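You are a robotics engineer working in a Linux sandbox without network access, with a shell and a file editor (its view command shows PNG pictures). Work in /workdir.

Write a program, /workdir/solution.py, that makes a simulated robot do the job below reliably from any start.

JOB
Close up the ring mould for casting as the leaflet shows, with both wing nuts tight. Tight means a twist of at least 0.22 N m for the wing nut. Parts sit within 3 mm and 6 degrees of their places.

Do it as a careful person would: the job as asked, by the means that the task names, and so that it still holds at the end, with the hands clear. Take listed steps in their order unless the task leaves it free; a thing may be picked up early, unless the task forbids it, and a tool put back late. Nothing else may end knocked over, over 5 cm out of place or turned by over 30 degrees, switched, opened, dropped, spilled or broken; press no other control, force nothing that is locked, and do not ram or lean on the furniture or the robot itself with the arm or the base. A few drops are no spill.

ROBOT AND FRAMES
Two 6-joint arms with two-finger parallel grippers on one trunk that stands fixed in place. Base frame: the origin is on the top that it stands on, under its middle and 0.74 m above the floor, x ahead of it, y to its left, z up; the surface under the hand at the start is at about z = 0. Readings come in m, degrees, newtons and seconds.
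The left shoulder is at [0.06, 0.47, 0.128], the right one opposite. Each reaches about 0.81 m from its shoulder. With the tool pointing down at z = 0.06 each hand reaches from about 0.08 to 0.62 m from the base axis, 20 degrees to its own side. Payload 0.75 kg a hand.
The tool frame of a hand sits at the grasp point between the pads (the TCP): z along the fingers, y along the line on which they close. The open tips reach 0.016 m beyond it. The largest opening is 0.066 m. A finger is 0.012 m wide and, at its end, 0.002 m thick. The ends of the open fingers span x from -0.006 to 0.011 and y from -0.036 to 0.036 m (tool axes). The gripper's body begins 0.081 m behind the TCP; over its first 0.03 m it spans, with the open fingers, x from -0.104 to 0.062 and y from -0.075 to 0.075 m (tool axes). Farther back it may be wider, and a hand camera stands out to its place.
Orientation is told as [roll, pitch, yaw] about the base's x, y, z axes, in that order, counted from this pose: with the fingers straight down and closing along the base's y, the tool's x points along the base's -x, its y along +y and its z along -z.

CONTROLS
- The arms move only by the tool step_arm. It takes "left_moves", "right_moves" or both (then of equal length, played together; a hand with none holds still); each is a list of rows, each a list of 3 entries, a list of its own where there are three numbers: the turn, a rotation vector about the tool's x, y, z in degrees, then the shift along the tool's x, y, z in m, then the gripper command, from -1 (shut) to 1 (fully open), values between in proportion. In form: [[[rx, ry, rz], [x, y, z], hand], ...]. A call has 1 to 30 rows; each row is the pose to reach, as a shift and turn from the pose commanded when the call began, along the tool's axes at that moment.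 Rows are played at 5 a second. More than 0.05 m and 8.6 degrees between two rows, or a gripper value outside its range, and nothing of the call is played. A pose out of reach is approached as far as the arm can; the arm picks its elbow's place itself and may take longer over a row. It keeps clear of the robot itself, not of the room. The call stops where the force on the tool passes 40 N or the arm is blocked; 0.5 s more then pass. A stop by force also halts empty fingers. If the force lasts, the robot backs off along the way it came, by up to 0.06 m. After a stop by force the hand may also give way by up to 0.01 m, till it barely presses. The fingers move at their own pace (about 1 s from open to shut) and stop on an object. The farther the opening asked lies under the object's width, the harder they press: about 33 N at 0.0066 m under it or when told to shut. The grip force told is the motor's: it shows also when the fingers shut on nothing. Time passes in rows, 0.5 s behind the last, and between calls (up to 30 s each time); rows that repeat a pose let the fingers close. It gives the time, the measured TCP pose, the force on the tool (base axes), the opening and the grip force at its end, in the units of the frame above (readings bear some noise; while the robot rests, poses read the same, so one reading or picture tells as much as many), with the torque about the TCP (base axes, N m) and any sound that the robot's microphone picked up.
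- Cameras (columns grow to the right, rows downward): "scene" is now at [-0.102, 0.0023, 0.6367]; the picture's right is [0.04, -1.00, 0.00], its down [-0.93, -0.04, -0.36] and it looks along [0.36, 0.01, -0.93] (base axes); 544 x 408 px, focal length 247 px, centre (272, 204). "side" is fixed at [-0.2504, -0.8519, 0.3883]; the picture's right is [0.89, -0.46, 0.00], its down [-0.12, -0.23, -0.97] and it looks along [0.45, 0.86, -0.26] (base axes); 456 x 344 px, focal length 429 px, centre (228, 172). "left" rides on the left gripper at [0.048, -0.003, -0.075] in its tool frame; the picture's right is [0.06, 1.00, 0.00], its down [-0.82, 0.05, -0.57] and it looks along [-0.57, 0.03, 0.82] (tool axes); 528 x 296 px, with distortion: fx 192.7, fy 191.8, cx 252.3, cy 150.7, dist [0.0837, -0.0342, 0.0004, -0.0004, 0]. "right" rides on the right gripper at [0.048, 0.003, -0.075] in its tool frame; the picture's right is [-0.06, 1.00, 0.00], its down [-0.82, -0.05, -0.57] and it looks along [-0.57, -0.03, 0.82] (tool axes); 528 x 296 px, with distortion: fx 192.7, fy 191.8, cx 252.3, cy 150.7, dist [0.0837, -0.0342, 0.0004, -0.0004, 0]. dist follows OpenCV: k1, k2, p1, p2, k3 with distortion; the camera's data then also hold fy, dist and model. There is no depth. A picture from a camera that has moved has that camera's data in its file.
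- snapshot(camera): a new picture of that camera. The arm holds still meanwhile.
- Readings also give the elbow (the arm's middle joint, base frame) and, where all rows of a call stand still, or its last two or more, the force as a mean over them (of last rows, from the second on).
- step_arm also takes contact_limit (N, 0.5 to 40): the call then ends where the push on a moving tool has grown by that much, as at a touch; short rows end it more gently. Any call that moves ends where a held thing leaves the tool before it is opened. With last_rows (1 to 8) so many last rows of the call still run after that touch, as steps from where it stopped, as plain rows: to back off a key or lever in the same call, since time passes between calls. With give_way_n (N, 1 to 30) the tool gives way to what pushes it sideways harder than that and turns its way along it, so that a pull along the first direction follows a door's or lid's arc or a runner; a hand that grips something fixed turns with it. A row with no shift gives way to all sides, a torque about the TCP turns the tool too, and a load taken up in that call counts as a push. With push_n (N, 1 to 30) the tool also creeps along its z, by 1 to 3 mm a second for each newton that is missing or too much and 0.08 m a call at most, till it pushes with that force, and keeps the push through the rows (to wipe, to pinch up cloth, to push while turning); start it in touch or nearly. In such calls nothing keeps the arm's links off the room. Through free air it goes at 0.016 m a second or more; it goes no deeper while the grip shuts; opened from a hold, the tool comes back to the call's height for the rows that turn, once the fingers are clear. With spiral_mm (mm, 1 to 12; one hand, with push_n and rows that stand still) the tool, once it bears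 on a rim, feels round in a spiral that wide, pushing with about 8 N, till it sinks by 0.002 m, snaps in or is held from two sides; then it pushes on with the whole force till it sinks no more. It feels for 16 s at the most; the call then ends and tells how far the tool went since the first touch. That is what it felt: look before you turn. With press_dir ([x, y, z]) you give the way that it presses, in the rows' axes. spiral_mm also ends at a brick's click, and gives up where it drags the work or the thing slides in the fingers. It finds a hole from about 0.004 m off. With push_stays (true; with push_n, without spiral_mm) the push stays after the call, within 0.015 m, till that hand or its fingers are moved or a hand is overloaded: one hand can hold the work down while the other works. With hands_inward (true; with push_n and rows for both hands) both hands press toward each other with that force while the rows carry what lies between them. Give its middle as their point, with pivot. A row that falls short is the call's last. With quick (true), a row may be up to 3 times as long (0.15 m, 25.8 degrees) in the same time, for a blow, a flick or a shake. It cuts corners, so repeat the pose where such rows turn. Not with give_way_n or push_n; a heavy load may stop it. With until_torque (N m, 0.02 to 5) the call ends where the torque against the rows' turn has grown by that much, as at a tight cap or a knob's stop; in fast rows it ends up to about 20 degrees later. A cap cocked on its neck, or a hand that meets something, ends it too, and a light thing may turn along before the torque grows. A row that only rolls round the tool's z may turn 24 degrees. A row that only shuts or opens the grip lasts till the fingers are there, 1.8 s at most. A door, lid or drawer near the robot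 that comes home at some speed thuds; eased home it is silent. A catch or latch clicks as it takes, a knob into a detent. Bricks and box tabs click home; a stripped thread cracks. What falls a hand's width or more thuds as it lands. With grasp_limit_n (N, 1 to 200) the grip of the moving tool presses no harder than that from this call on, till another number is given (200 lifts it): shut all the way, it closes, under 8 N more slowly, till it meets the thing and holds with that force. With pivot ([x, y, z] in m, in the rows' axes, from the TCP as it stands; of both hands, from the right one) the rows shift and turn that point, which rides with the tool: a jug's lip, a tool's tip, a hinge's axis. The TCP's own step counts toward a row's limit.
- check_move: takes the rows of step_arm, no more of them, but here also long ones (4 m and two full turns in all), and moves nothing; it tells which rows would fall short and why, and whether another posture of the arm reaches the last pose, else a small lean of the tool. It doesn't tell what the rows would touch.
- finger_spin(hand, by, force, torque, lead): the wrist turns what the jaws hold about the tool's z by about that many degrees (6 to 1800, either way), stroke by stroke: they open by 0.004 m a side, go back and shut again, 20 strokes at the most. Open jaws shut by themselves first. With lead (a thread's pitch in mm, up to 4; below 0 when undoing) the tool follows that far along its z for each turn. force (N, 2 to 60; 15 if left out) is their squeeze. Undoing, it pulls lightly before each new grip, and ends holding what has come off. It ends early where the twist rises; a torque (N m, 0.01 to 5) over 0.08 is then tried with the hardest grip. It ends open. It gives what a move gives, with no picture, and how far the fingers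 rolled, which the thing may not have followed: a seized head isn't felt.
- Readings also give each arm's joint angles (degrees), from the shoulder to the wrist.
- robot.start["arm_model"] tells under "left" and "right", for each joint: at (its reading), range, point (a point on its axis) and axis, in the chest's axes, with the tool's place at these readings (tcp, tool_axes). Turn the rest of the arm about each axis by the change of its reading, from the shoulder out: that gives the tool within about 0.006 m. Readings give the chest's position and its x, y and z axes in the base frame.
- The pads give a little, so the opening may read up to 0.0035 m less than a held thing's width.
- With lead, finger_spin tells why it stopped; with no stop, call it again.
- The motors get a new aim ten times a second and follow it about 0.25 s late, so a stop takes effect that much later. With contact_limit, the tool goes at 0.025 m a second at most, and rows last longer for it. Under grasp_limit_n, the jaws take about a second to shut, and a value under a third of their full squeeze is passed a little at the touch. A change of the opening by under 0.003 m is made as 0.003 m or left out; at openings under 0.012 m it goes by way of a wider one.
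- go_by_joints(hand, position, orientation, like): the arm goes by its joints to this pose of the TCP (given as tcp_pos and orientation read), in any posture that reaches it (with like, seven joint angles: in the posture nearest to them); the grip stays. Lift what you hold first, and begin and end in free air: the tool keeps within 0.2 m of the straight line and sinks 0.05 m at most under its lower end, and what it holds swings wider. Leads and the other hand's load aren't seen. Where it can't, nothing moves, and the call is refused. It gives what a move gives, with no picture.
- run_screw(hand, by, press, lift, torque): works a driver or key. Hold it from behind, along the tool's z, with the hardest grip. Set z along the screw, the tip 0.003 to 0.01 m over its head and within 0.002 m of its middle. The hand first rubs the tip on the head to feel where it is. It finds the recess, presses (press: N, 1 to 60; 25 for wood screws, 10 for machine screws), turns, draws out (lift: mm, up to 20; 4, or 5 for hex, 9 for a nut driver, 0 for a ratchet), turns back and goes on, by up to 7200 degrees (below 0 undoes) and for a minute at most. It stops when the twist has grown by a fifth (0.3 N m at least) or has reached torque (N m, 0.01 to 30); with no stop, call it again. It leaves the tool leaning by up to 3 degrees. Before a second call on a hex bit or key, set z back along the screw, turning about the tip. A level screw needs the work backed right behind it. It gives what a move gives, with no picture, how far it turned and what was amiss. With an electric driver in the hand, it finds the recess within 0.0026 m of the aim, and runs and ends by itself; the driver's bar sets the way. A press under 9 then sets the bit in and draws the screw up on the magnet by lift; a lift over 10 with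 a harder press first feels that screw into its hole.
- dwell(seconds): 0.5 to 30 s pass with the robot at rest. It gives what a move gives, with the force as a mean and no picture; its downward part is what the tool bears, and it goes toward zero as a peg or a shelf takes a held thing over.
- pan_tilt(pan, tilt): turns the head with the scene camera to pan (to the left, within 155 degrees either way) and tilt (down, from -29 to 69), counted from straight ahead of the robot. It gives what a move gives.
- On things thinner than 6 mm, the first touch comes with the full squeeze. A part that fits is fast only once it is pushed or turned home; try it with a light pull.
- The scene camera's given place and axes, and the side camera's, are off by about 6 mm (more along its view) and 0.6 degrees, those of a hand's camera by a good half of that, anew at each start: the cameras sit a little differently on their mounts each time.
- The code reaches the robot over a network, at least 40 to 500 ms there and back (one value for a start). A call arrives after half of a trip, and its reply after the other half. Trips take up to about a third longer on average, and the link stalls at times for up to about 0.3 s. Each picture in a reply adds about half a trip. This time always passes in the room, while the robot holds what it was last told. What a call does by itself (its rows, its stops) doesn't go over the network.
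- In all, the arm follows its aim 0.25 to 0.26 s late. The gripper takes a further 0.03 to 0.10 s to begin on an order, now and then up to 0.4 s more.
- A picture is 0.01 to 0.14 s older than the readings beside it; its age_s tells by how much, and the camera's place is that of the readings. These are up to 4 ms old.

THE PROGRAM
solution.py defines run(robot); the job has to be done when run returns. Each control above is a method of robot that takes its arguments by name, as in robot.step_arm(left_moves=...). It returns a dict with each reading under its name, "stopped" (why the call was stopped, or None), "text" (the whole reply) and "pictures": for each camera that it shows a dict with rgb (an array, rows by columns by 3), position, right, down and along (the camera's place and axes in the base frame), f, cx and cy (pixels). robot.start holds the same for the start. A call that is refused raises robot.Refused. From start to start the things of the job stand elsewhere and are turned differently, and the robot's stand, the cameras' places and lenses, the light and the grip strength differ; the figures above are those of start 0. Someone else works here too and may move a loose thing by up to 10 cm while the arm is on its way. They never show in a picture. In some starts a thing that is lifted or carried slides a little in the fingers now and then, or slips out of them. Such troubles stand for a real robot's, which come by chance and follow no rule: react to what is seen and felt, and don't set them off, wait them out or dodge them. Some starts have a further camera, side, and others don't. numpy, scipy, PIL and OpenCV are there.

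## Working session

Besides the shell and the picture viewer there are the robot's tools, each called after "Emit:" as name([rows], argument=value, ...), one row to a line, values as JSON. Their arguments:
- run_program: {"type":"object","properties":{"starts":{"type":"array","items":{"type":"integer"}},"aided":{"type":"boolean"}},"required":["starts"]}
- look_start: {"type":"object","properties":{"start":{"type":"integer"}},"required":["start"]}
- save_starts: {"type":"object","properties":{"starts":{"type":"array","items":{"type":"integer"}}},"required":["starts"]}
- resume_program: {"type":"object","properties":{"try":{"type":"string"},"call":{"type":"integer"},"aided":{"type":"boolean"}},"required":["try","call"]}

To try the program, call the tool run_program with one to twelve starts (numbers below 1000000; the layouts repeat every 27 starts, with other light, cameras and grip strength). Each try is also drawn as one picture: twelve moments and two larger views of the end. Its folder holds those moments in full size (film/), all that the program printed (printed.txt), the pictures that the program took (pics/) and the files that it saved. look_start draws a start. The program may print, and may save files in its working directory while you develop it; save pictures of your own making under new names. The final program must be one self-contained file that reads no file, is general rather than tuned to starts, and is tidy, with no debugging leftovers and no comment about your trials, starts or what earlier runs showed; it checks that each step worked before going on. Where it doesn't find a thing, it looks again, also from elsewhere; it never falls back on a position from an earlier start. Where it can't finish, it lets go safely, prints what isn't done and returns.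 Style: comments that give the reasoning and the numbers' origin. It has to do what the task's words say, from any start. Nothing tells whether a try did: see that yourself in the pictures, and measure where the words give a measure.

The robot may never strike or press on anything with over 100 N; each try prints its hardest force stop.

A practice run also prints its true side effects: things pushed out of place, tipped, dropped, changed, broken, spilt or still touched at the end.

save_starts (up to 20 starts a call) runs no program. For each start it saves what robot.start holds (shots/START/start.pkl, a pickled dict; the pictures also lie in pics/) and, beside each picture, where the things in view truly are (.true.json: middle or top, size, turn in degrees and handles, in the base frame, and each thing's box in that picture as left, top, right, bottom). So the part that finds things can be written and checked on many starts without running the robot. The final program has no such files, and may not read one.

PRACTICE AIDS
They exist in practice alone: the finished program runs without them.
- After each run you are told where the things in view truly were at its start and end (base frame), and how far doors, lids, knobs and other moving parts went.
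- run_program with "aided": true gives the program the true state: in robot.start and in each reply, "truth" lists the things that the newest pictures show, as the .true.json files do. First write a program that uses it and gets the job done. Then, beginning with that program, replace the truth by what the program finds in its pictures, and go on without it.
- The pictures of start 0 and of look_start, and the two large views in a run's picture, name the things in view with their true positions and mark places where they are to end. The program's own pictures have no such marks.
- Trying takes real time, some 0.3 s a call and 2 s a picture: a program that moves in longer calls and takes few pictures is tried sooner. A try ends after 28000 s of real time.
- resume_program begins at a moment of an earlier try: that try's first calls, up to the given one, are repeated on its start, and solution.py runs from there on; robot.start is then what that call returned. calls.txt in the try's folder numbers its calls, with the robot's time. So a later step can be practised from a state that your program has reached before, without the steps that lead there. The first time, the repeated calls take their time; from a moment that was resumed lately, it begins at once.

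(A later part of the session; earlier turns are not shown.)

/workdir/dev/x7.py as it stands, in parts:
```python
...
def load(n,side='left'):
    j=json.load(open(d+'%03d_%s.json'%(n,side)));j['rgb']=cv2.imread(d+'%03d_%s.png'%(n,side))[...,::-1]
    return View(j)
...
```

View /workdir/v/x17.png

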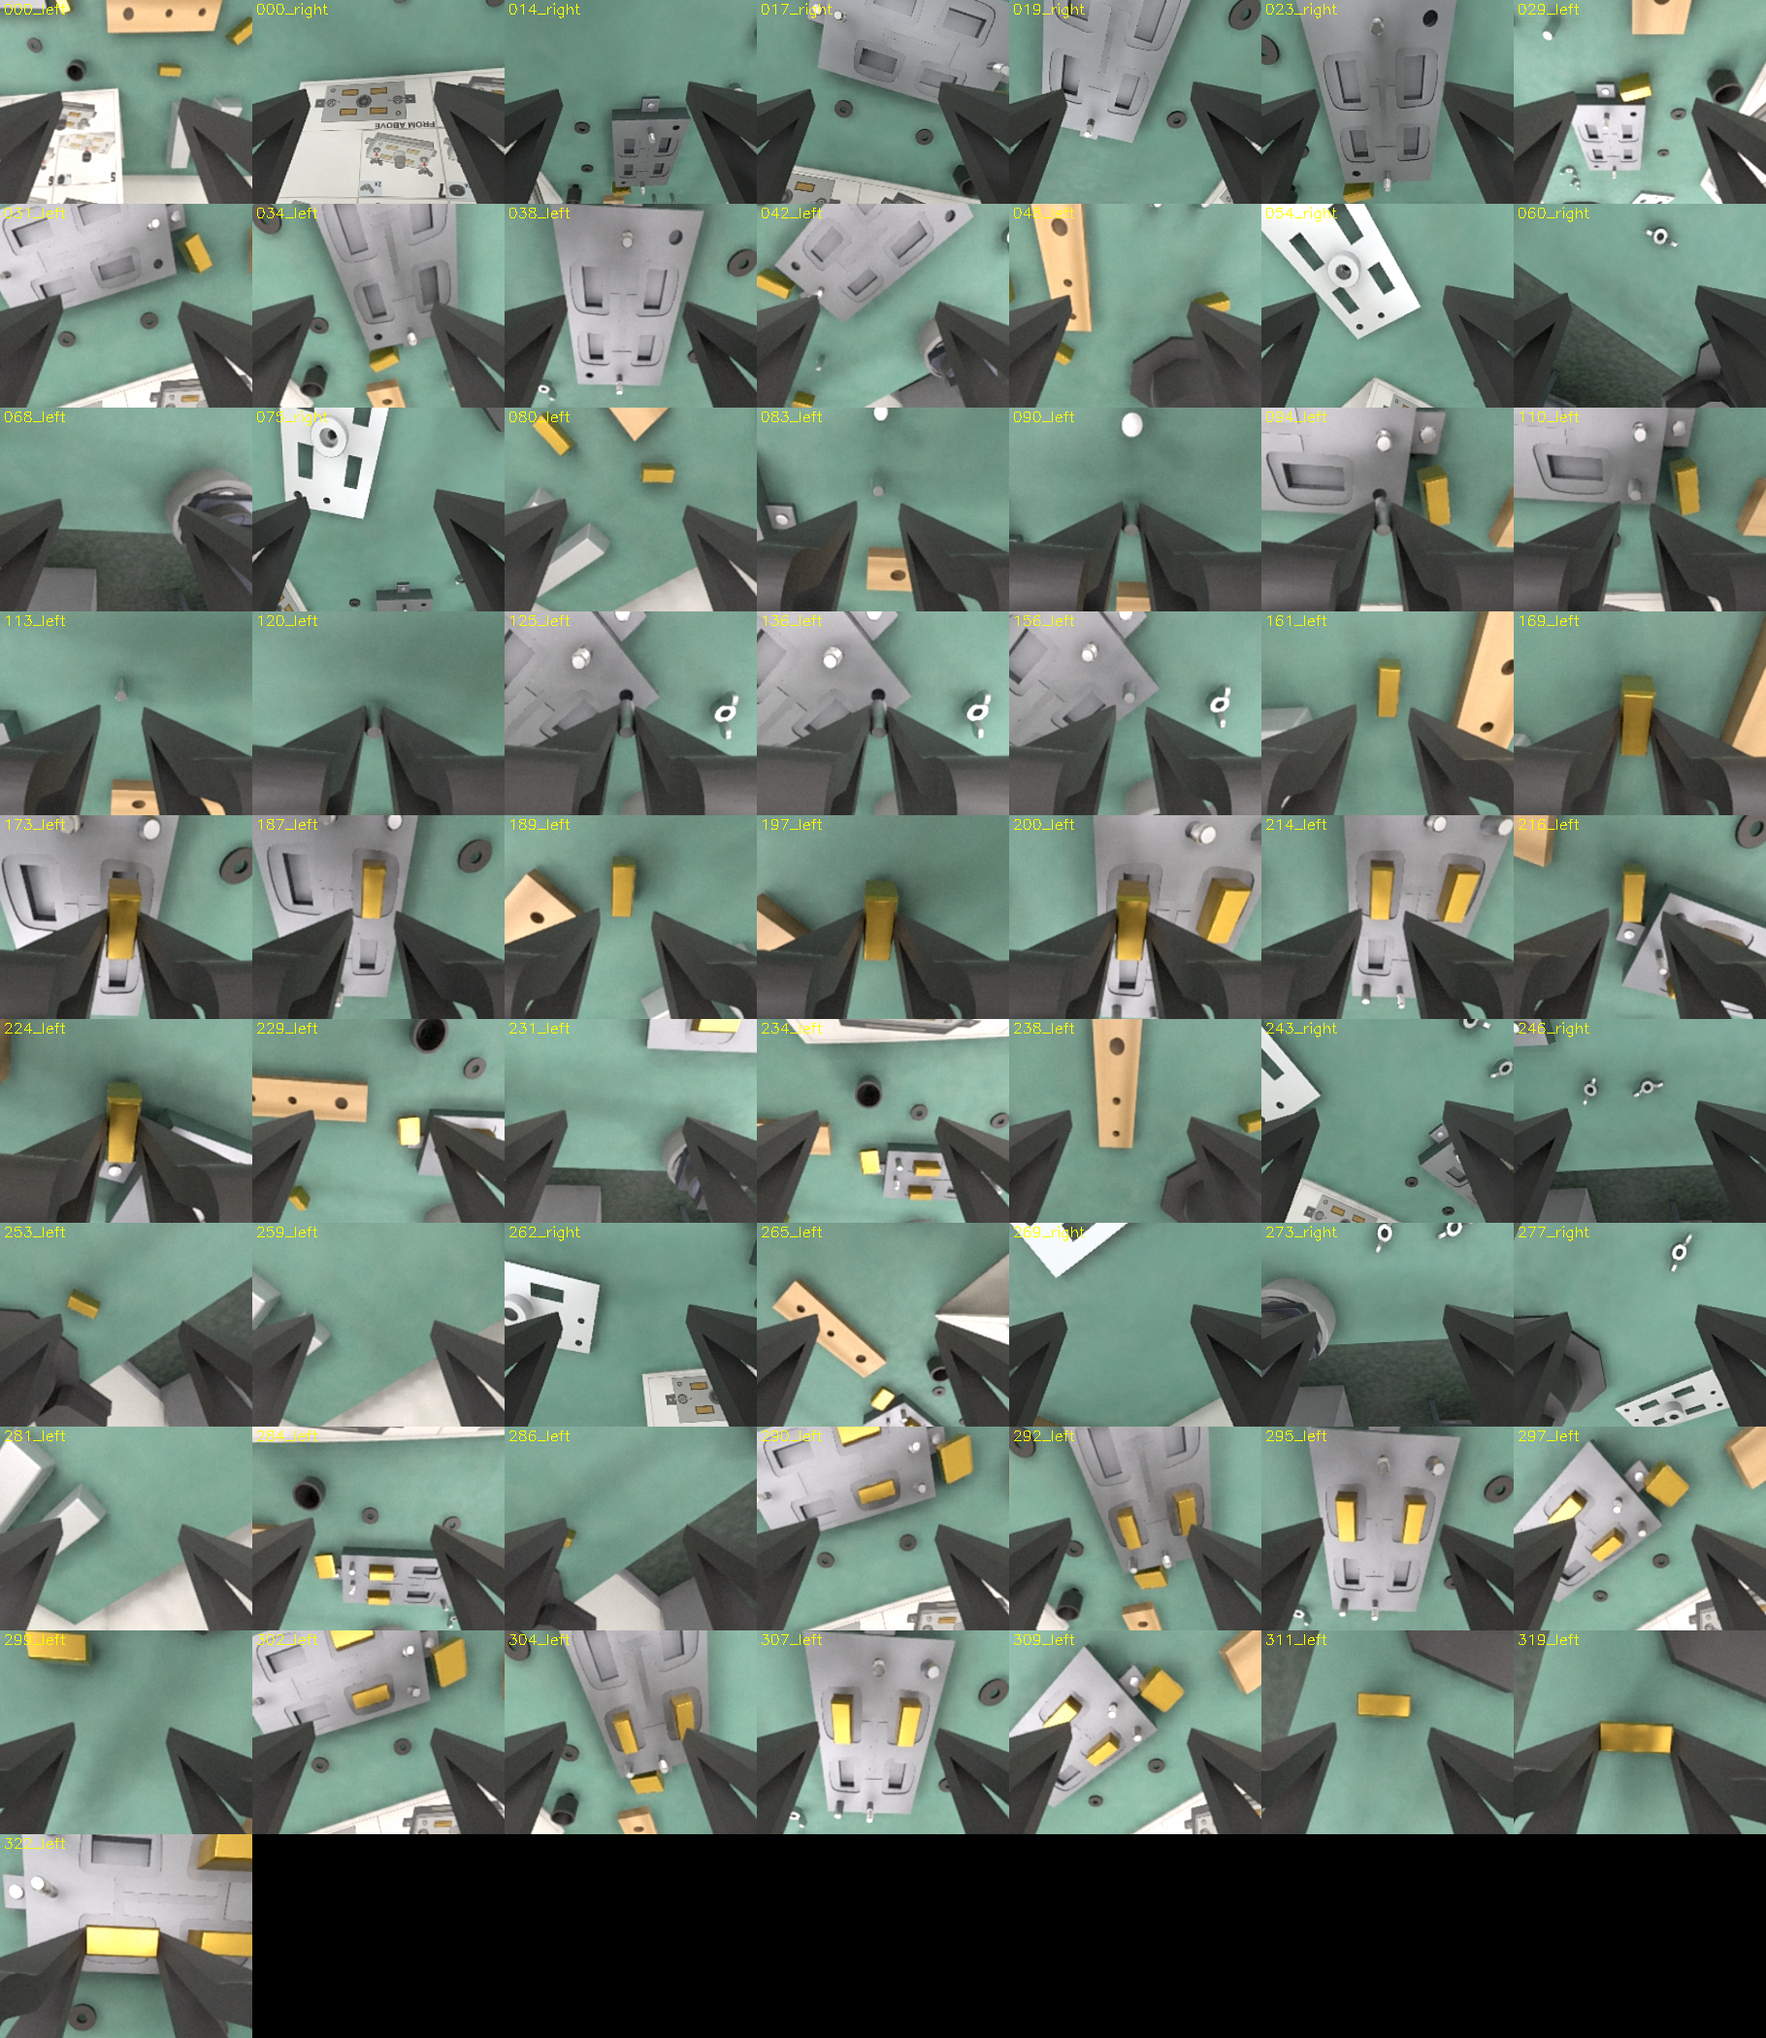

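View /workdir/v/x16.png

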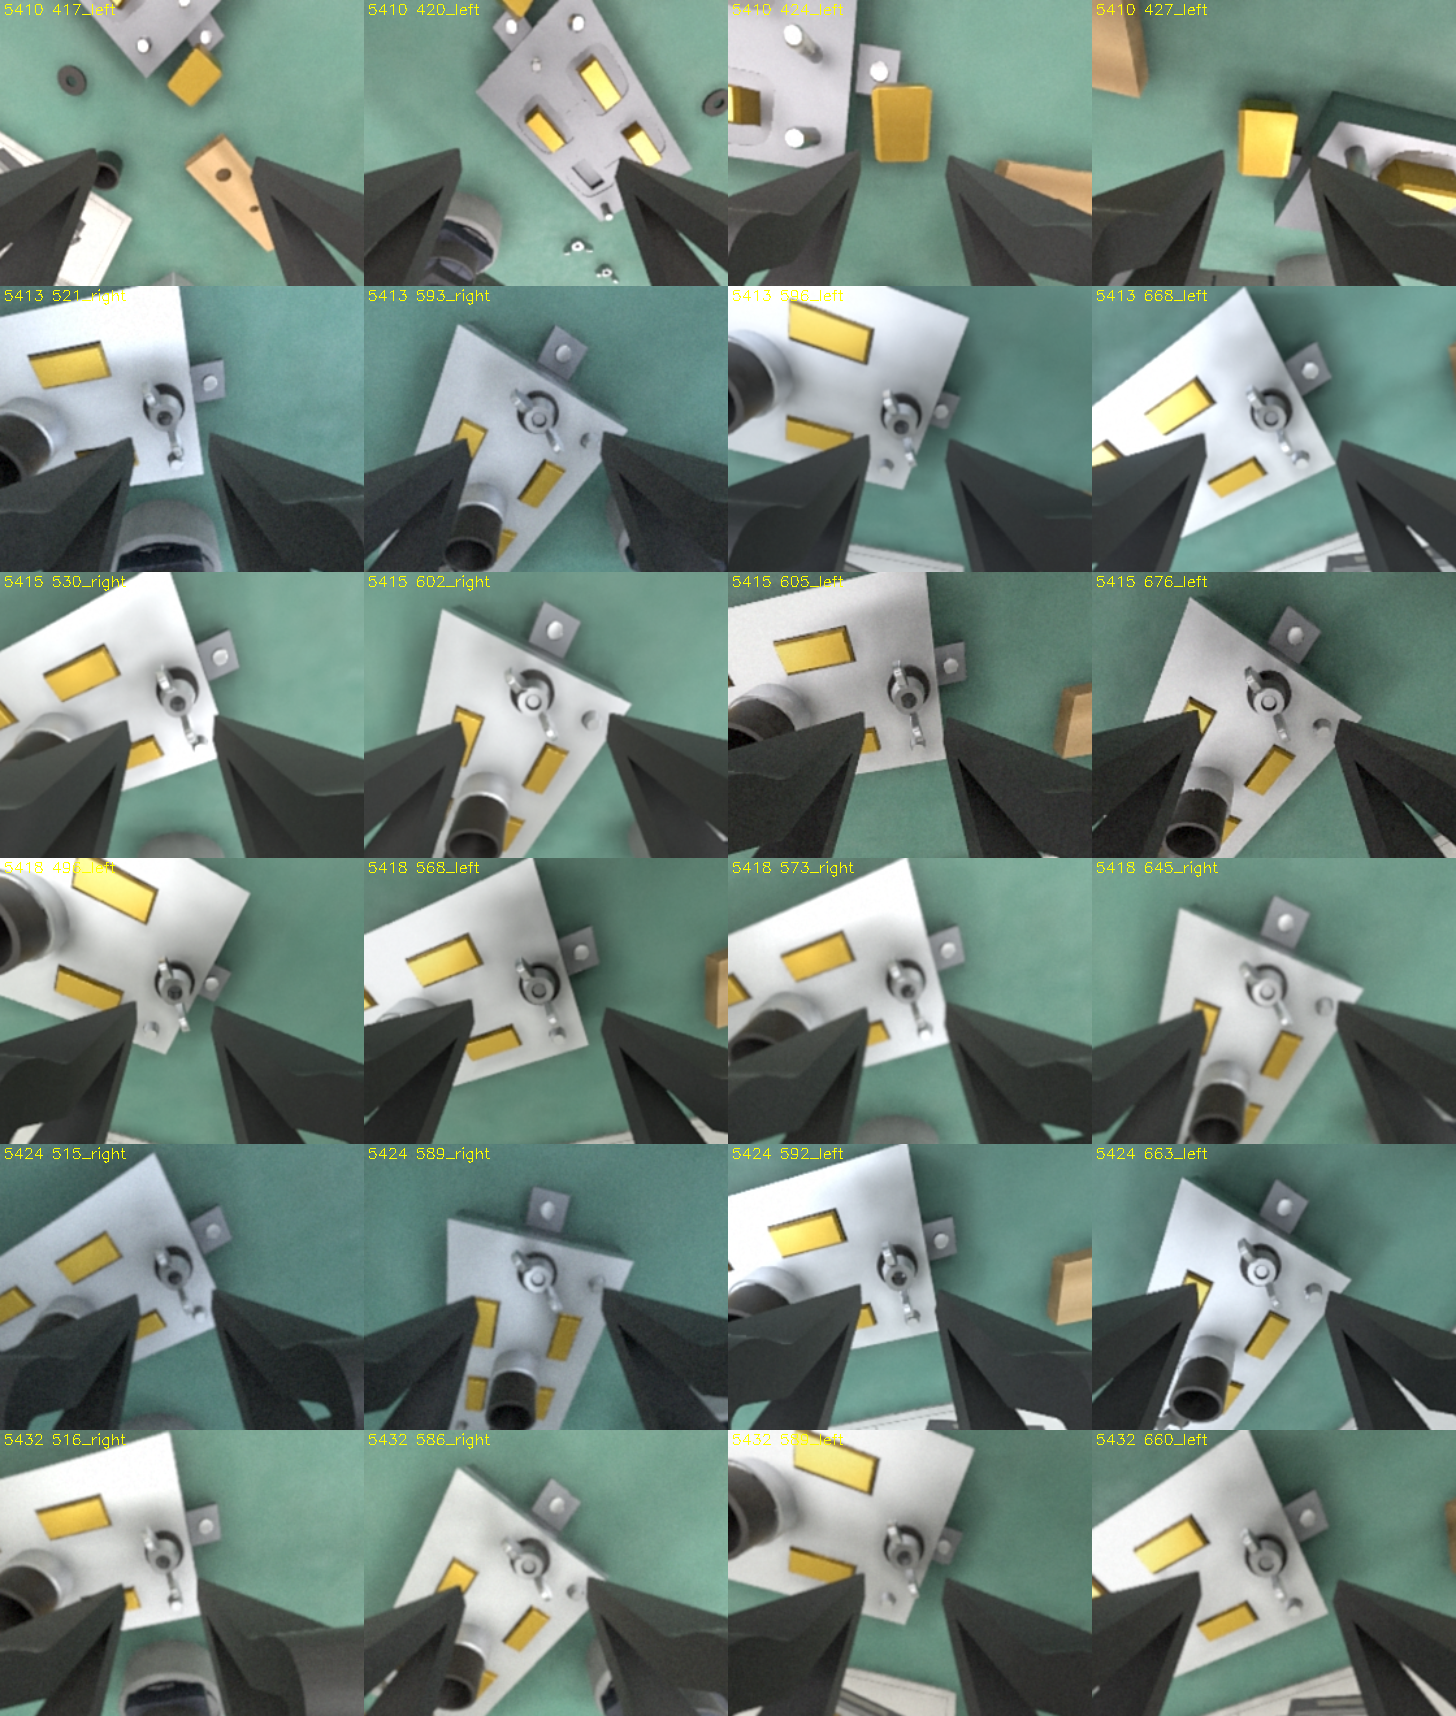

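```bash
cd /workdir && cat > dev/x18.py <<'E'
import glob,cv2,numpy as np,os
rows=[]
for d,call in (('054_start5417',247),('054_start5426',259),('055_start5413',257),('055_start5415',118),('055_start5415',460),('055_start5424',115)):
    L=[l.split() for l in open('runs/%s/calls.txt'%d)];S=[int(l[0]) for l in L if l[-1]=='snapshot']
    F=sorted((int(os.path.basename(f).split('_')[0]),f) for f in glob.glob('runs/%s/pics/*.png'%d));F=[x for x in F if x[0]>0]
    assert len(F)==len(S),(len(F),len(S));k=sum(s<call for s in S);ims=[]
    for j in range(k-2,k+5):
        im=cv2.imread(F[j][1])[10:230,125:390];im=(255*(im/255.)**0.8).astype(np.uint8);cv2.putText(im,'%s call %d (%d)'%(d[-4:],S[j],call),(3,14),0,0.5,(0,255,255),1);ims.append(im)
    rows.append(np.hstack(ims))
cv2.imwrite('v/x18.png',np.vstack(rows))
E
python3 dev/x18.py; sed -n 108,132p runs/055_start5424/calls.txt | tr '\n' ';'; cmp solution.py runs/055_start5413/solution.py && echo "solution.py = validated file"
```

```text
108 253.8 s step_arm;109 254.1 s snapshot;110 258.6 s step_arm;111 262.1 s step_arm;112 265.5 s step_arm;113 265.8 s snapshot;114 269.9 s step_arm;115 270.9 s go_by_joints;116 273.0 s step_arm;117 274.0 s go_by_joints;118 275.9 s step_arm;119 277.0 s go_by_joints;120 279.0 s step_arm;121 280.0 s go_by_joints;122 281.9 s step_arm;123 283.0 s go_by_joints;124 284.6 s step_arm;125 285.4 s snapshot;126 289.2 s step_arm;127 290.2 s go_by_joints;128 291.6 s step_arm;129 292.0 s snapshot;130 294.4 s step_arm;131 295.8 s step_arm;132 297.2 s step_arm;solution.py = validated file
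```

View /workdir/v/x18.png

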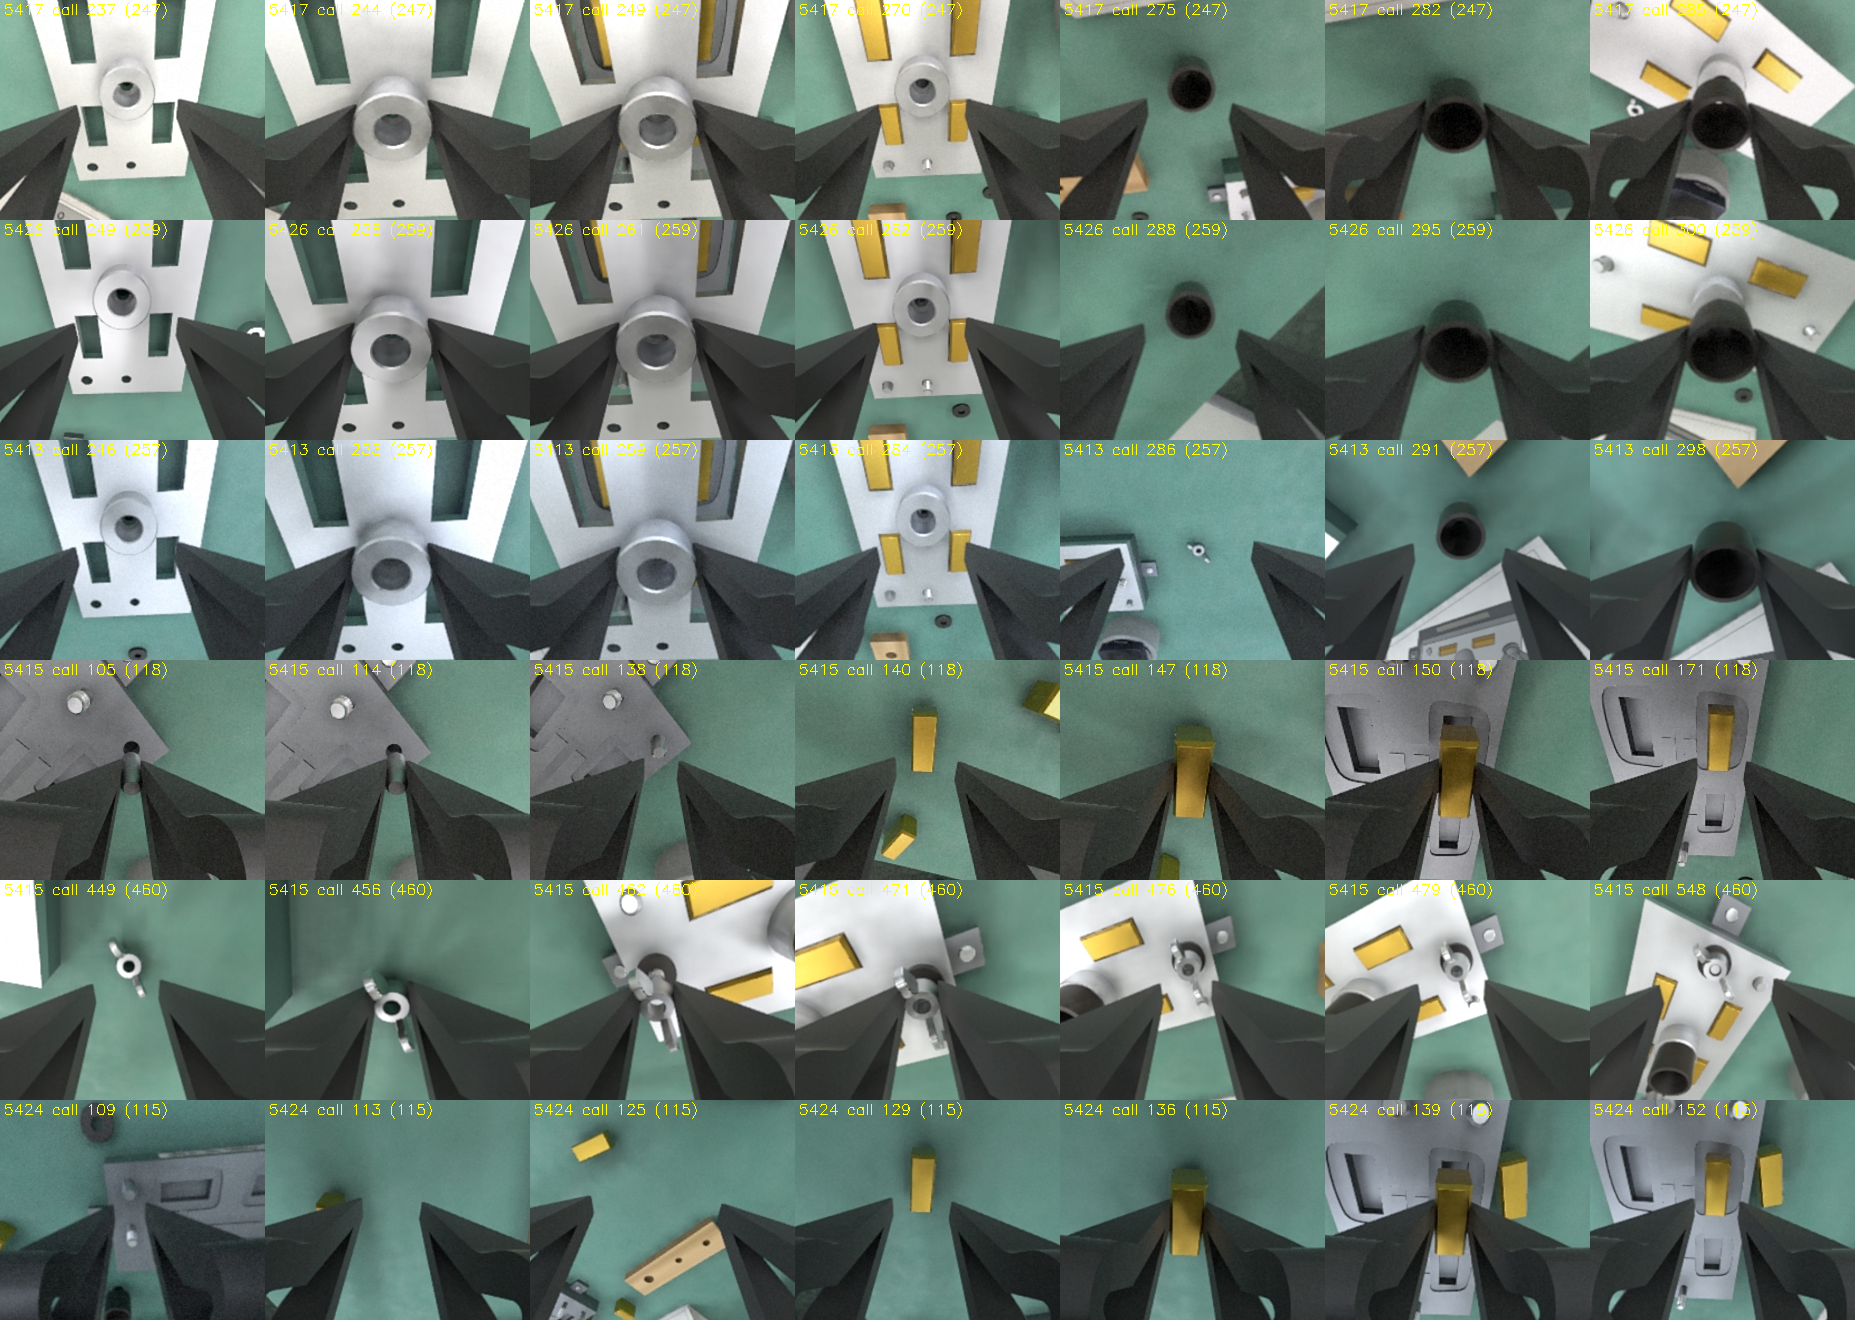

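```bash
cd /workdir && printf 'def run(robot):\n    print(robot.start.get("stopped"))\n    print(robot.start.get("text"))\n' > solution.py
```

```text
(no output)
```

Emit:
resume_program(try="055_start5424", call=114)

```text
start 5424: the program ran to its end; ended at 270 s after 0 calls; force stops 0; side effects: none; picture: runs/056_start5424/film.png
truly, at the start (base frame, m): dowel pin middle [0.112, 0.056, 0.016], turned -37.0 degrees; slot core middle [0.286, 0.08, 0.015], turned -180.0 degrees; slot core middle [0.262, -0.011, 0.015], turned -74.0 degrees; slot core middle [0.124, 0.278, 0.015], turned 72.0 degrees; slot core middle [0.211, -0.258, 0.015], turned -44.0 degrees; upper mould half middle [0.383, -0.424, 0.017], turned -42.0 degrees; pouring bush middle [0.301, -0.15, 0.02], turned -110.0 degrees; thick washer middle [0.014, -0.098, 0.003], turned -176.0 degrees; thick washer middle [0.12, -0.149, 0.003], turned -148.0 degrees; wing nut middle [0.12, -0.325, 0.011], turned 126.0 degrees; wing nut middle [0.233, -0.326, 0.011], turned 80.0 degrees; aluminium ingot middle [0.496, 0.37, 0.016], turned -2.0 degrees; aluminium ingot middle [0.501, 0.295, 0.016], turned 3.0 degrees; dowel holder middle [0.256, 0.22, 0.008], turned -90.0 degrees; mould leaflet middle [0.466, -0.039, 0.133], turned -88.0 degrees
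truly, at the end (base frame, m): dowel pin middle [0.233, 0.029, 0.028], turned -22.0 degrees; slot core middle [0.286, 0.08, 0.015], turned -180.0 degrees; slot core middle [0.262, -0.011, 0.015], turned -74.0 degrees; slot core middle [0.071, 0.259, 0.015], turned 71.0 degrees; slot core middle [0.211, -0.258, 0.015], turned -44.0 degrees; upper mould half middle [0.383, -0.424, 0.017], turned -42.0 degrees; pouring bush middle [0.301, -0.15, 0.02], turned -110.0 degrees; thick washer middle [0.014, -0.098, 0.003], turned -176.0 degrees; thick washer middle [0.12, -0.149, 0.003], turned -148.0 degrees; wing nut middle [0.12, -0.325, 0.011], turned 126.0 degrees; wing nut middle [0.233, -0.326, 0.011], turned 80.0 degrees; dowel holder middle [0.256, 0.22, 0.008], turned -90.0 degrees; raw rectangle ring middle [0.26, -0.725, 0.025], turned -90.0 degrees; raw d-ring middle [0.303, -0.725, 0.027], turned -90.0 degrees; raw slider middle [0.217, -0.725, 0.026], turned -90.0 degrees; raw rectangle ring middle [0.174, -0.725, 0.025], turned -90.0 degrees
stopped in row 13 (left hand): the arm was blocked (upper arm on something outside); the commanded pose is now the measured one
t: 269.9
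left_tcp_pos: [0.1181, 0.2961, 0.1679]
left_orientation: [0.0, -0.2, -46.8]
left_contact_force: [-0.7, -0.3, 0.5]
left_mean force: [1.81, -5.72, -3.48]
left_torque: [0.13, -0.01, 0.0]
left_grip_width: 0.0659
left_gripper_force: 0.0
left_joint angles: [71.6, -33.1, 0.0, 131.6, -0.1, 81.4, 24.8]
left_elbow: [0.024, 0.5778, 0.4121]
right_tcp_pos: [0.2592, -0.4752, 0.2514]
right_orientation: [-3.4, 1.5, 3.1]
right_contact_force: [-1.1, -0.6, -1.4]
right_mean force: [1.38, -0.18, -0.83]
right_torque: [0.0, -0.09, 0.01]
right_grip_width: 0.0166
right_gripper_force: 0.1
right_joint angles: [2.0, -29.2, 0.0, 113.2, -3.5, 97.5, -1.6]
right_elbow: [-0.0342, -0.4729, 0.4189]
left joints allow a turn about the tool's z of: [200.0, -150.0]
the left upper arm leant on something, up to 46 N
chest position: [0.0, 0.0002, 0.1281]
chest axes: [[1.0, 0.0, 0.0], [0.0, 1.0, 0.0], [0.0, 0.0, 1.0]]
head pan, tilt: [-0.1, 68.8]
hardest press of base, trunk or arm so far: 46 N
stops so far: 1
stopped in row 13 (left hand): the arm was blocked (upper arm on something outside); the commanded pose is now the measured one
```

```bash
cd /workdir && cp keep/final_v4.py solution.py && cmp solution.py runs/055_start5413/solution.py && cmp solution.py runs/054_start5412/solution.py && echo "restored: identical to the validated file"
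```

```text
restored: identical to the validated file
```

```bash
cd /workdir && cat src/55_room.py src/40_chain.py; cat > dev/x19.py <<'E'
import pickle,glob,numpy as np
for p in sorted(glob.glob('runs/0[3-5]*/log.pkl')):
    try: S,L=pickle.load(open(p,'rb'))
    except Exception: continue
    R=[r for n,k,r in L if isinstance(r,dict) and 'left_elbow' in r]
    if len(R)<100: continue
    lay=int(p.split('start')[1].split('/')[0])%27
    E=np.array([r['left_elbow'] for r in R]);F=np.array([r['right_elbow'] for r in R])
    hits=[(np.round(r['left_elbow'],3).tolist(),np.round(r['right_elbow'],3).tolist()) for r in R if 'leant' in r['text']]
    print(p.split('/')[1],lay,'L %.3f R %.3f'%(E[:,1].max(),F[:,1].min()),hits[:1],len(hits))
E
timeout 40 python3 dev/x19.py
```

```text
# ---------------------------------------------------------------- room to move

# The robot's own fixed parts, measured from the hands' pictures: the head's post, and the arms' feet.
POST = [rod(0, 0, 50, 0, 40), block(0, 0, 74, 74, 40, 53), rod(0, 0, 33, 53, 102),
        rod(0, 0, 18, 0, 450).moved(shift(-0.003, 0, 0.1) @ turn(Y, -20))]
FEET = [solid for y in (470, -470)
        for solid in (rod(60, y, 102, 0, 12), rod(60, y, 72, 0, 150), block(-60, y, 100, 104, 0, 70))]
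# The robot's own guard against meeting itself keeps the hand 15 to 35 mm from the feet, and 10 mm from the post.
GUARDED = ([solid for y in (470, -470) for solid in (rod(60, y, 115, 0, 85), rod(60, y, 85, 0, 165))]
           + [Solid(solid.frame, solid.half + 8 * MM, True) for solid in POST[2:]])

# The hand behind the fingers, in the tool's frame: rail, small camera, motor, big camera housing, wrist.
HAND_BODY = [block(-1, 0, 52, 156, -106, -62), block(42, 0, 36, 22, -92, -70), block(-8, 0, 62, 52, -140, -106),
             block(-80, 0, 70, 52, -148, -100), block(0, 0, 64, 64, -230, -140)]


def arm_solids(arm, with_hand):
    """The upper arm and the forearm as they stand now, and if asked for the hand."""
    _, shoulder, elbow, _, wrist, _, tool = arm.links(arm.angles)
    solids = [limb(shoulder[:3, 3], elbow[:3, 3], 0.05), limb(elbow[:3, 3], wrist[:3, 3], 0.05)]
    if with_hand:
        solids += [solid.moved(tool) for solid in HAND_BODY + [block(-2, 0, 50, 130, -62, 17)]]
    return solids


BODY_SKIN = skin(HAND_BODY, 0.02)


def hand_points(opening):
    """Points on the hand, in the tool's frame. Each finger is a wedge that grows from its tip to its root."""
    points = []
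    for back in (0, 3, 6, 10, 14, 19, 25, 32, 40, 50, 62, 74):
        grown = min(back, 62)
        for x in np.linspace(-2 - 0.36 * grown, 7 + 0.22 * grown, 3 + grown // 20):
            points += [(x, y, 16 - back) for y in (0.1 * grown, 1.5 + 0.43 * grown)]
    return np.vstack([*both_fingers(np.array(points), opening), BODY_SKIN])


def gaps_to(tools, points, solids, enough=0.03):
    """For each solid and each tool pose, how near the points that ride with the tool come to the solid."""
    clouds = points @ tools[:, :3, :3].transpose(0, 2, 1) + tools[:, None, :3, 3]
    low, high = clouds.min(1), clouds.max(1)
    gaps = np.full((len(solids), len(tools)), enough)
    for row, solid in zip(gaps, solids):
        middle, reach = solid.frame[:3, 3], np.abs(solid.frame[:3, :3]) @ solid.half + enough
        near = ((low < middle + reach) & (high > middle - reach)).all(1)
        if near.any():
            row[near] = solid.distance(clouds[near]).min(1)
    return gaps


def clearance(tools, points, solids, enough=0.03):
    """For each tool pose, the least of those gaps."""
    return gaps_to(tools, points, solids, enough).min(0, initial=enough)


def lowest(tools, points):
    """For each tool pose, the height of the lowest point."""
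    return (tools[:, 2, :3] @ points.T).min(1) + tools[:, 2, 3]


def route(arm, begin, goal, points, solids):
    """Joint angles that lead from those at the beginning through free air to the goal, or None.

    The direct way comes first; then ways that draw the hand up and toward its shoulder at either end,
    then ways that bow out in front of the head's post.
    Ways by the joints come last: they swing wider, but can't take a joint to its limit.
    """
    def drawn_in(tool, inward, up):
        out = (tool[:3, 3] - arm.chain.shoulder) * [1, 1, 0]
        return shift(*(up * Z - out / norm(out) * min(inward, max(norm(out) - 0.25, 0)))) @ tool

    def least_gaps(tools):
        return np.r_[gaps_to(tools, points, solids + GUARDED).min(1), lowest(tools, points).min()]

    start = arm.links(begin)[-1]
    ends, midway = np.array([start, goal]), arm.links((begin + arm.solve(goal)) / 2)[-1]
    # 15 mm cover what the joints trail on the way; only what an end lies nearer to may be passed nearer.
    wanted, tight_ways = np.minimum(0.015, least_gaps(ends) - 2 * MM), []
    detours = [(0, 0), (0, 0.025), (0.03, 0.05), (0.09, 0.03), (0, 0.12), (0.09, 0.08), (0.18, 0.08), (0.28, 0.12)]
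    ways = [[drawn_in(tool, *detour) for tool, detour in zip(ends, pair) if any(detour)]
            for pair in sorted(itertools.product(detours, repeat=2), key=np.sum)]
    ways += [[drawn_in(start, 0, up), pose((ahead, 0, 0.13), midway[:3, :3]), drawn_in(goal, 0, up)]
             for up in (0.05, 0.1) for ahead in (0.18, 0.25)]
    for by_joints, stops in itertools.product((False, True), ways):
        knots = [begin, *arm.solve(np.array(stops + [goal]))]
        if arm.chain.room(np.array(knots[1:])).min() < 1:
            continue
        path = np.vstack([arm.way(a, b, 0.012, by_joints) for a, b in zip(knots, knots[1:])])
        gaps = least_gaps(np.array([arm.links(angles)[-1] for angles in path]))
        if arm.chain.room(path).min() > min(1, arm.chain.room(begin) - 1) and gaps.min() > wanted.min():
            path = np.vstack([arm.way(a, b, 0.03, by_joints) for a, b in zip(knots, knots[1:])])
            if (gaps > wanted).all():
                return path
            tight_ways.append(((wanted - gaps).max(), path))
    # Failing that, the way that falls least short, of those that are nowhere tighter than their ends.
    return min(tight_ways, key=lambda way: way[0])[1] if tight_ways else None


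def comfort(arm, tools, backs, opening, solids):
    """How good each tool pose is to work at, with the way to it from a pose farther back; -inf if it won't do."""
    points = hand_points(opening)
    # The tips may just touch the table, but not where one leads: the other would never get to the part.
    slant = np.abs(tools[:, 2, 1])
    usable = (lowest(tools, points) > (10 * slant - 0.8) * MM) & (lowest(tools, BODY_SKIN) > 8 * MM)
    room = np.minimum(arm.chain.room(arm.solve(tools)), arm.chain.room(arm.solve(backs)))
    usable &= room > 4
    marks = np.full(len(tools), -np.inf)
    if usable.any():
        tools, backs = tools[usable], backs[usable]
        stages = [tools * (1 - part) + backs * part for part in (0, 0.3, 0.65, 1)]
        gap = np.min([clearance(stage, points, solids) for stage in stages], 0) / MM
        body_gap = np.min([clearance(stage, BODY_SKIN, solids) for stage in stages[::3]], 0) / MM
        marks[usable] = np.where((gap > 1) & (body_gap > 4), -12 / np.maximum(gap, 1) - 40 / np.maximum(body_gap, 1)
                                 - 15 / np.minimum(room[usable], 30) - 10 * slant[usable], -np.inf)
    return marks


def rolled_to(arm, tool, degrees):
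    """The tool's pose, rolled about its own z till the last joint stands at this angle."""
    return tool @ turn(Z, degrees - np.degrees(arm.solve(tool)[5]))


# ---------------------------------------------------------------- the arm's build


class Chain:
    """Six joints: azimuth, upper arm and elbow in one upright plane, then a wrist whose three axes meet.

    The angles are counted from the arm stretched out along x; the elbow is up and the wrist bends down.
    """

    AXES = np.array([Z, Y, Y, X, Y, X])
    TOOL = turn(Y, 90)  # from the last link, which points along its x, to the tool, which points along its z

    def __init__(self, model, chest):
        real = [0, 1, 3, 4, 5, 6]  # the model's third joint doesn't turn
        points = np.array(model["point"])[real] + chest
        tool = pose(np.add(model["tcp"], chest), squared_up(np.transpose(model["tool_axes"])))
        self.shoulder = points[1]
        self.upper, self.fore, self.hand = norm(np.diff([*points[[1, 2, 4]], tool[:3, 3]], axis=0), axis=1)
        angles = self.solve(tool)
        axes = [link[:3, :3] @ axis for link, axis in zip(self.links(angles), self.AXES)]
        sense = np.sign((axes * np.array(model["axis"])[real]).sum(1))
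        travel = np.radians(np.array(model["range"])[real] - np.array(model["at"])[real, None])
        self.low, self.high = np.sort(angles[:, None] + sense[:, None] * travel, axis=1).T
        self.low[[2, 4]] = np.radians(12)  # a straight elbow or wrist can't steer the tool

    def links(self, angles):
        """The frames of the six links, each at its joint, and of the tool."""
        frames = [pose(self.shoulder)]
        for axis, angle, length in zip(self.AXES, angles, (0, 0, self.upper, self.fore, 0, 0)):
            frames.append(frames[-1] @ from_twist(np.r_[axis * angle, length, 0, 0]))
        return frames[1:] + [frames[-1] @ shift(self.hand) @ self.TOOL]

    def tool(self, angles):
        return self.links(angles)[-1]

    def solve(self, tools):
        """The joint angles for a tool pose, or for an array of them; out of reach, the elbow is straight."""
        x, y, z = (tools[..., :3, 3] - self.hand * tools[..., :3, 2] - self.shoulder).T
        span = np.sqrt(x * x + y * y + z * z)
        azimuth = np.arctan2(y, x)
        elbow = np.arccos(np.clip((span ** 2 - self.upper ** 2 - self.fore ** 2) / (2 * self.upper * self.fore), -1, 1))
        upper = -np.arcsin(z / span) - np.arctan2(self.fore * np.sin(elbow), self.upper + self.fore * np.cos(elbow))
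        forearm = Rotation.from_euler("ZY", np.stack([azimuth, upper + elbow], -1))
        wrist = forearm.inv() * Rotation.from_matrix(tools[..., :3, :3] @ self.TOOL[:3, :3].T)
        return np.concatenate([np.stack([azimuth, upper, elbow], -1), wrist.as_euler("XYX")], -1)

    def room(self, angles):
        """How many degrees the joint nearest to its limit has left."""
        return np.degrees(np.minimum(angles - self.low, self.high - angles).min(-1))
030_start17 17 L 0.536 R -0.578 [] 0
030_start20 20 L 0.587 R -0.583 [] 0
030_start21 21 L 0.582 R -0.542 [] 0
030_start24 24 L 0.541 R -0.518 [] 0
030_start4 4 L 0.541 R -0.530 [] 0
030_start7 7 L 0.542 R -0.584 [] 0
031_start14 14 L 0.574 R -0.583 [] 0
031_start23 23 L 0.577 R -0.522 [] 0
031_start25 25 L 0.540 R -0.579 [] 0
031_start9 9 L 0.541 R -0.534 [] 0
033_start14 14 L 0.581 R -0.584 [] 0
034_start25 25 L 0.575 R -0.582 [] 0
035_start12 12 L 0.534 R -0.533 [] 0
035_start15 15 L 0.535 R -0.530 [] 0
035_start18 18 L 0.531 R -0.534 [] 0
035_start19 19 L 0.534 R -0.581 [] 0
035_start22 22 L 0.532 R -0.533 [] 0
035_start26 26 L 0.542 R -0.586 [] 0
036_start26 26 L 0.526 R -0.585 [] 0
037_start12 12 L 0.570 R -0.532 [] 0
037_start13 13 L 0.540 R -0.568 [] 0
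037_start26 26 L 0.533 R -0.521 [] 0
037_start48 21 L 0.542 R -0.542 [] 0
037_start58 4 L 0.543 R -0.532 [] 0
037_start61 7 L 0.536 R -0.533 [] 0
038_start1004 5 L 0.540 R -0.542 [] 0
038_start1026 0 L 0.530 R -0.536 [] 0
038_start1027 1 L 0.526 R -0.542 [] 0
038_start1028 2 L 0.533 R -0.535 [] 0
038_start1032 6 L 0.532 R -0.579 [] 0
038_start1037 11 L 0.546 R -0.576 [] 0
039_start1029 3 L 0.545 R -0.537 [] 0
039_start1034 8 L 0.533 R -0.519 [] 0
039_start1037 11 L 0.545 R -0.577 [] 0
039_start1043 17 L 0.544 R -0.577 [] 0
039_start1046 20 L 0.574 R -0.581 [] 0
039_start1049 23 L 0.544 R -0.503 [] 0
041_start1057 4 L 0.538 R -0.529 [] 0
041_start1064 11 L 0.586 R -0.578 [] 0
041_start1070 17 L 0.529 R -0.535 [] 0
041_start1073 20 L 0.492 R -0.536 [] 0
041_start1074 21 L 0.516 R -0.506 [] 0
042_start1060 7 L 0.538 R -0.537 [] 0
042_start1080 0 L 0.533 R -0.549 [] 0
042_start1081 1 L 0.524 R -0.541 [] 0
042_start1082 2 L 0.535 R -0.539 [] 0
042_start1083 3 L 0.544 R -0.503 [] 0
042_start1087 7 L 0.544 R -0.534 [] 0
045_start2709 9 L 0.522 R -0.532 [] 0
045_start2724 24 L 0.540 R -0.537 [] 0
045_start2725 25 L 0.538 R -0.528 [] 0
046_start1070 17 L 0.588 R -0.535 [] 0
046_start2724 24 L 0.541 R -0.579 [] 0
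046_start3003 6 L 0.532 R -0.540 [] 0
046_start3011 14 L 0.534 R -0.588 [] 0
051_start5402 2 L 0.538 R -0.531 [] 0
```

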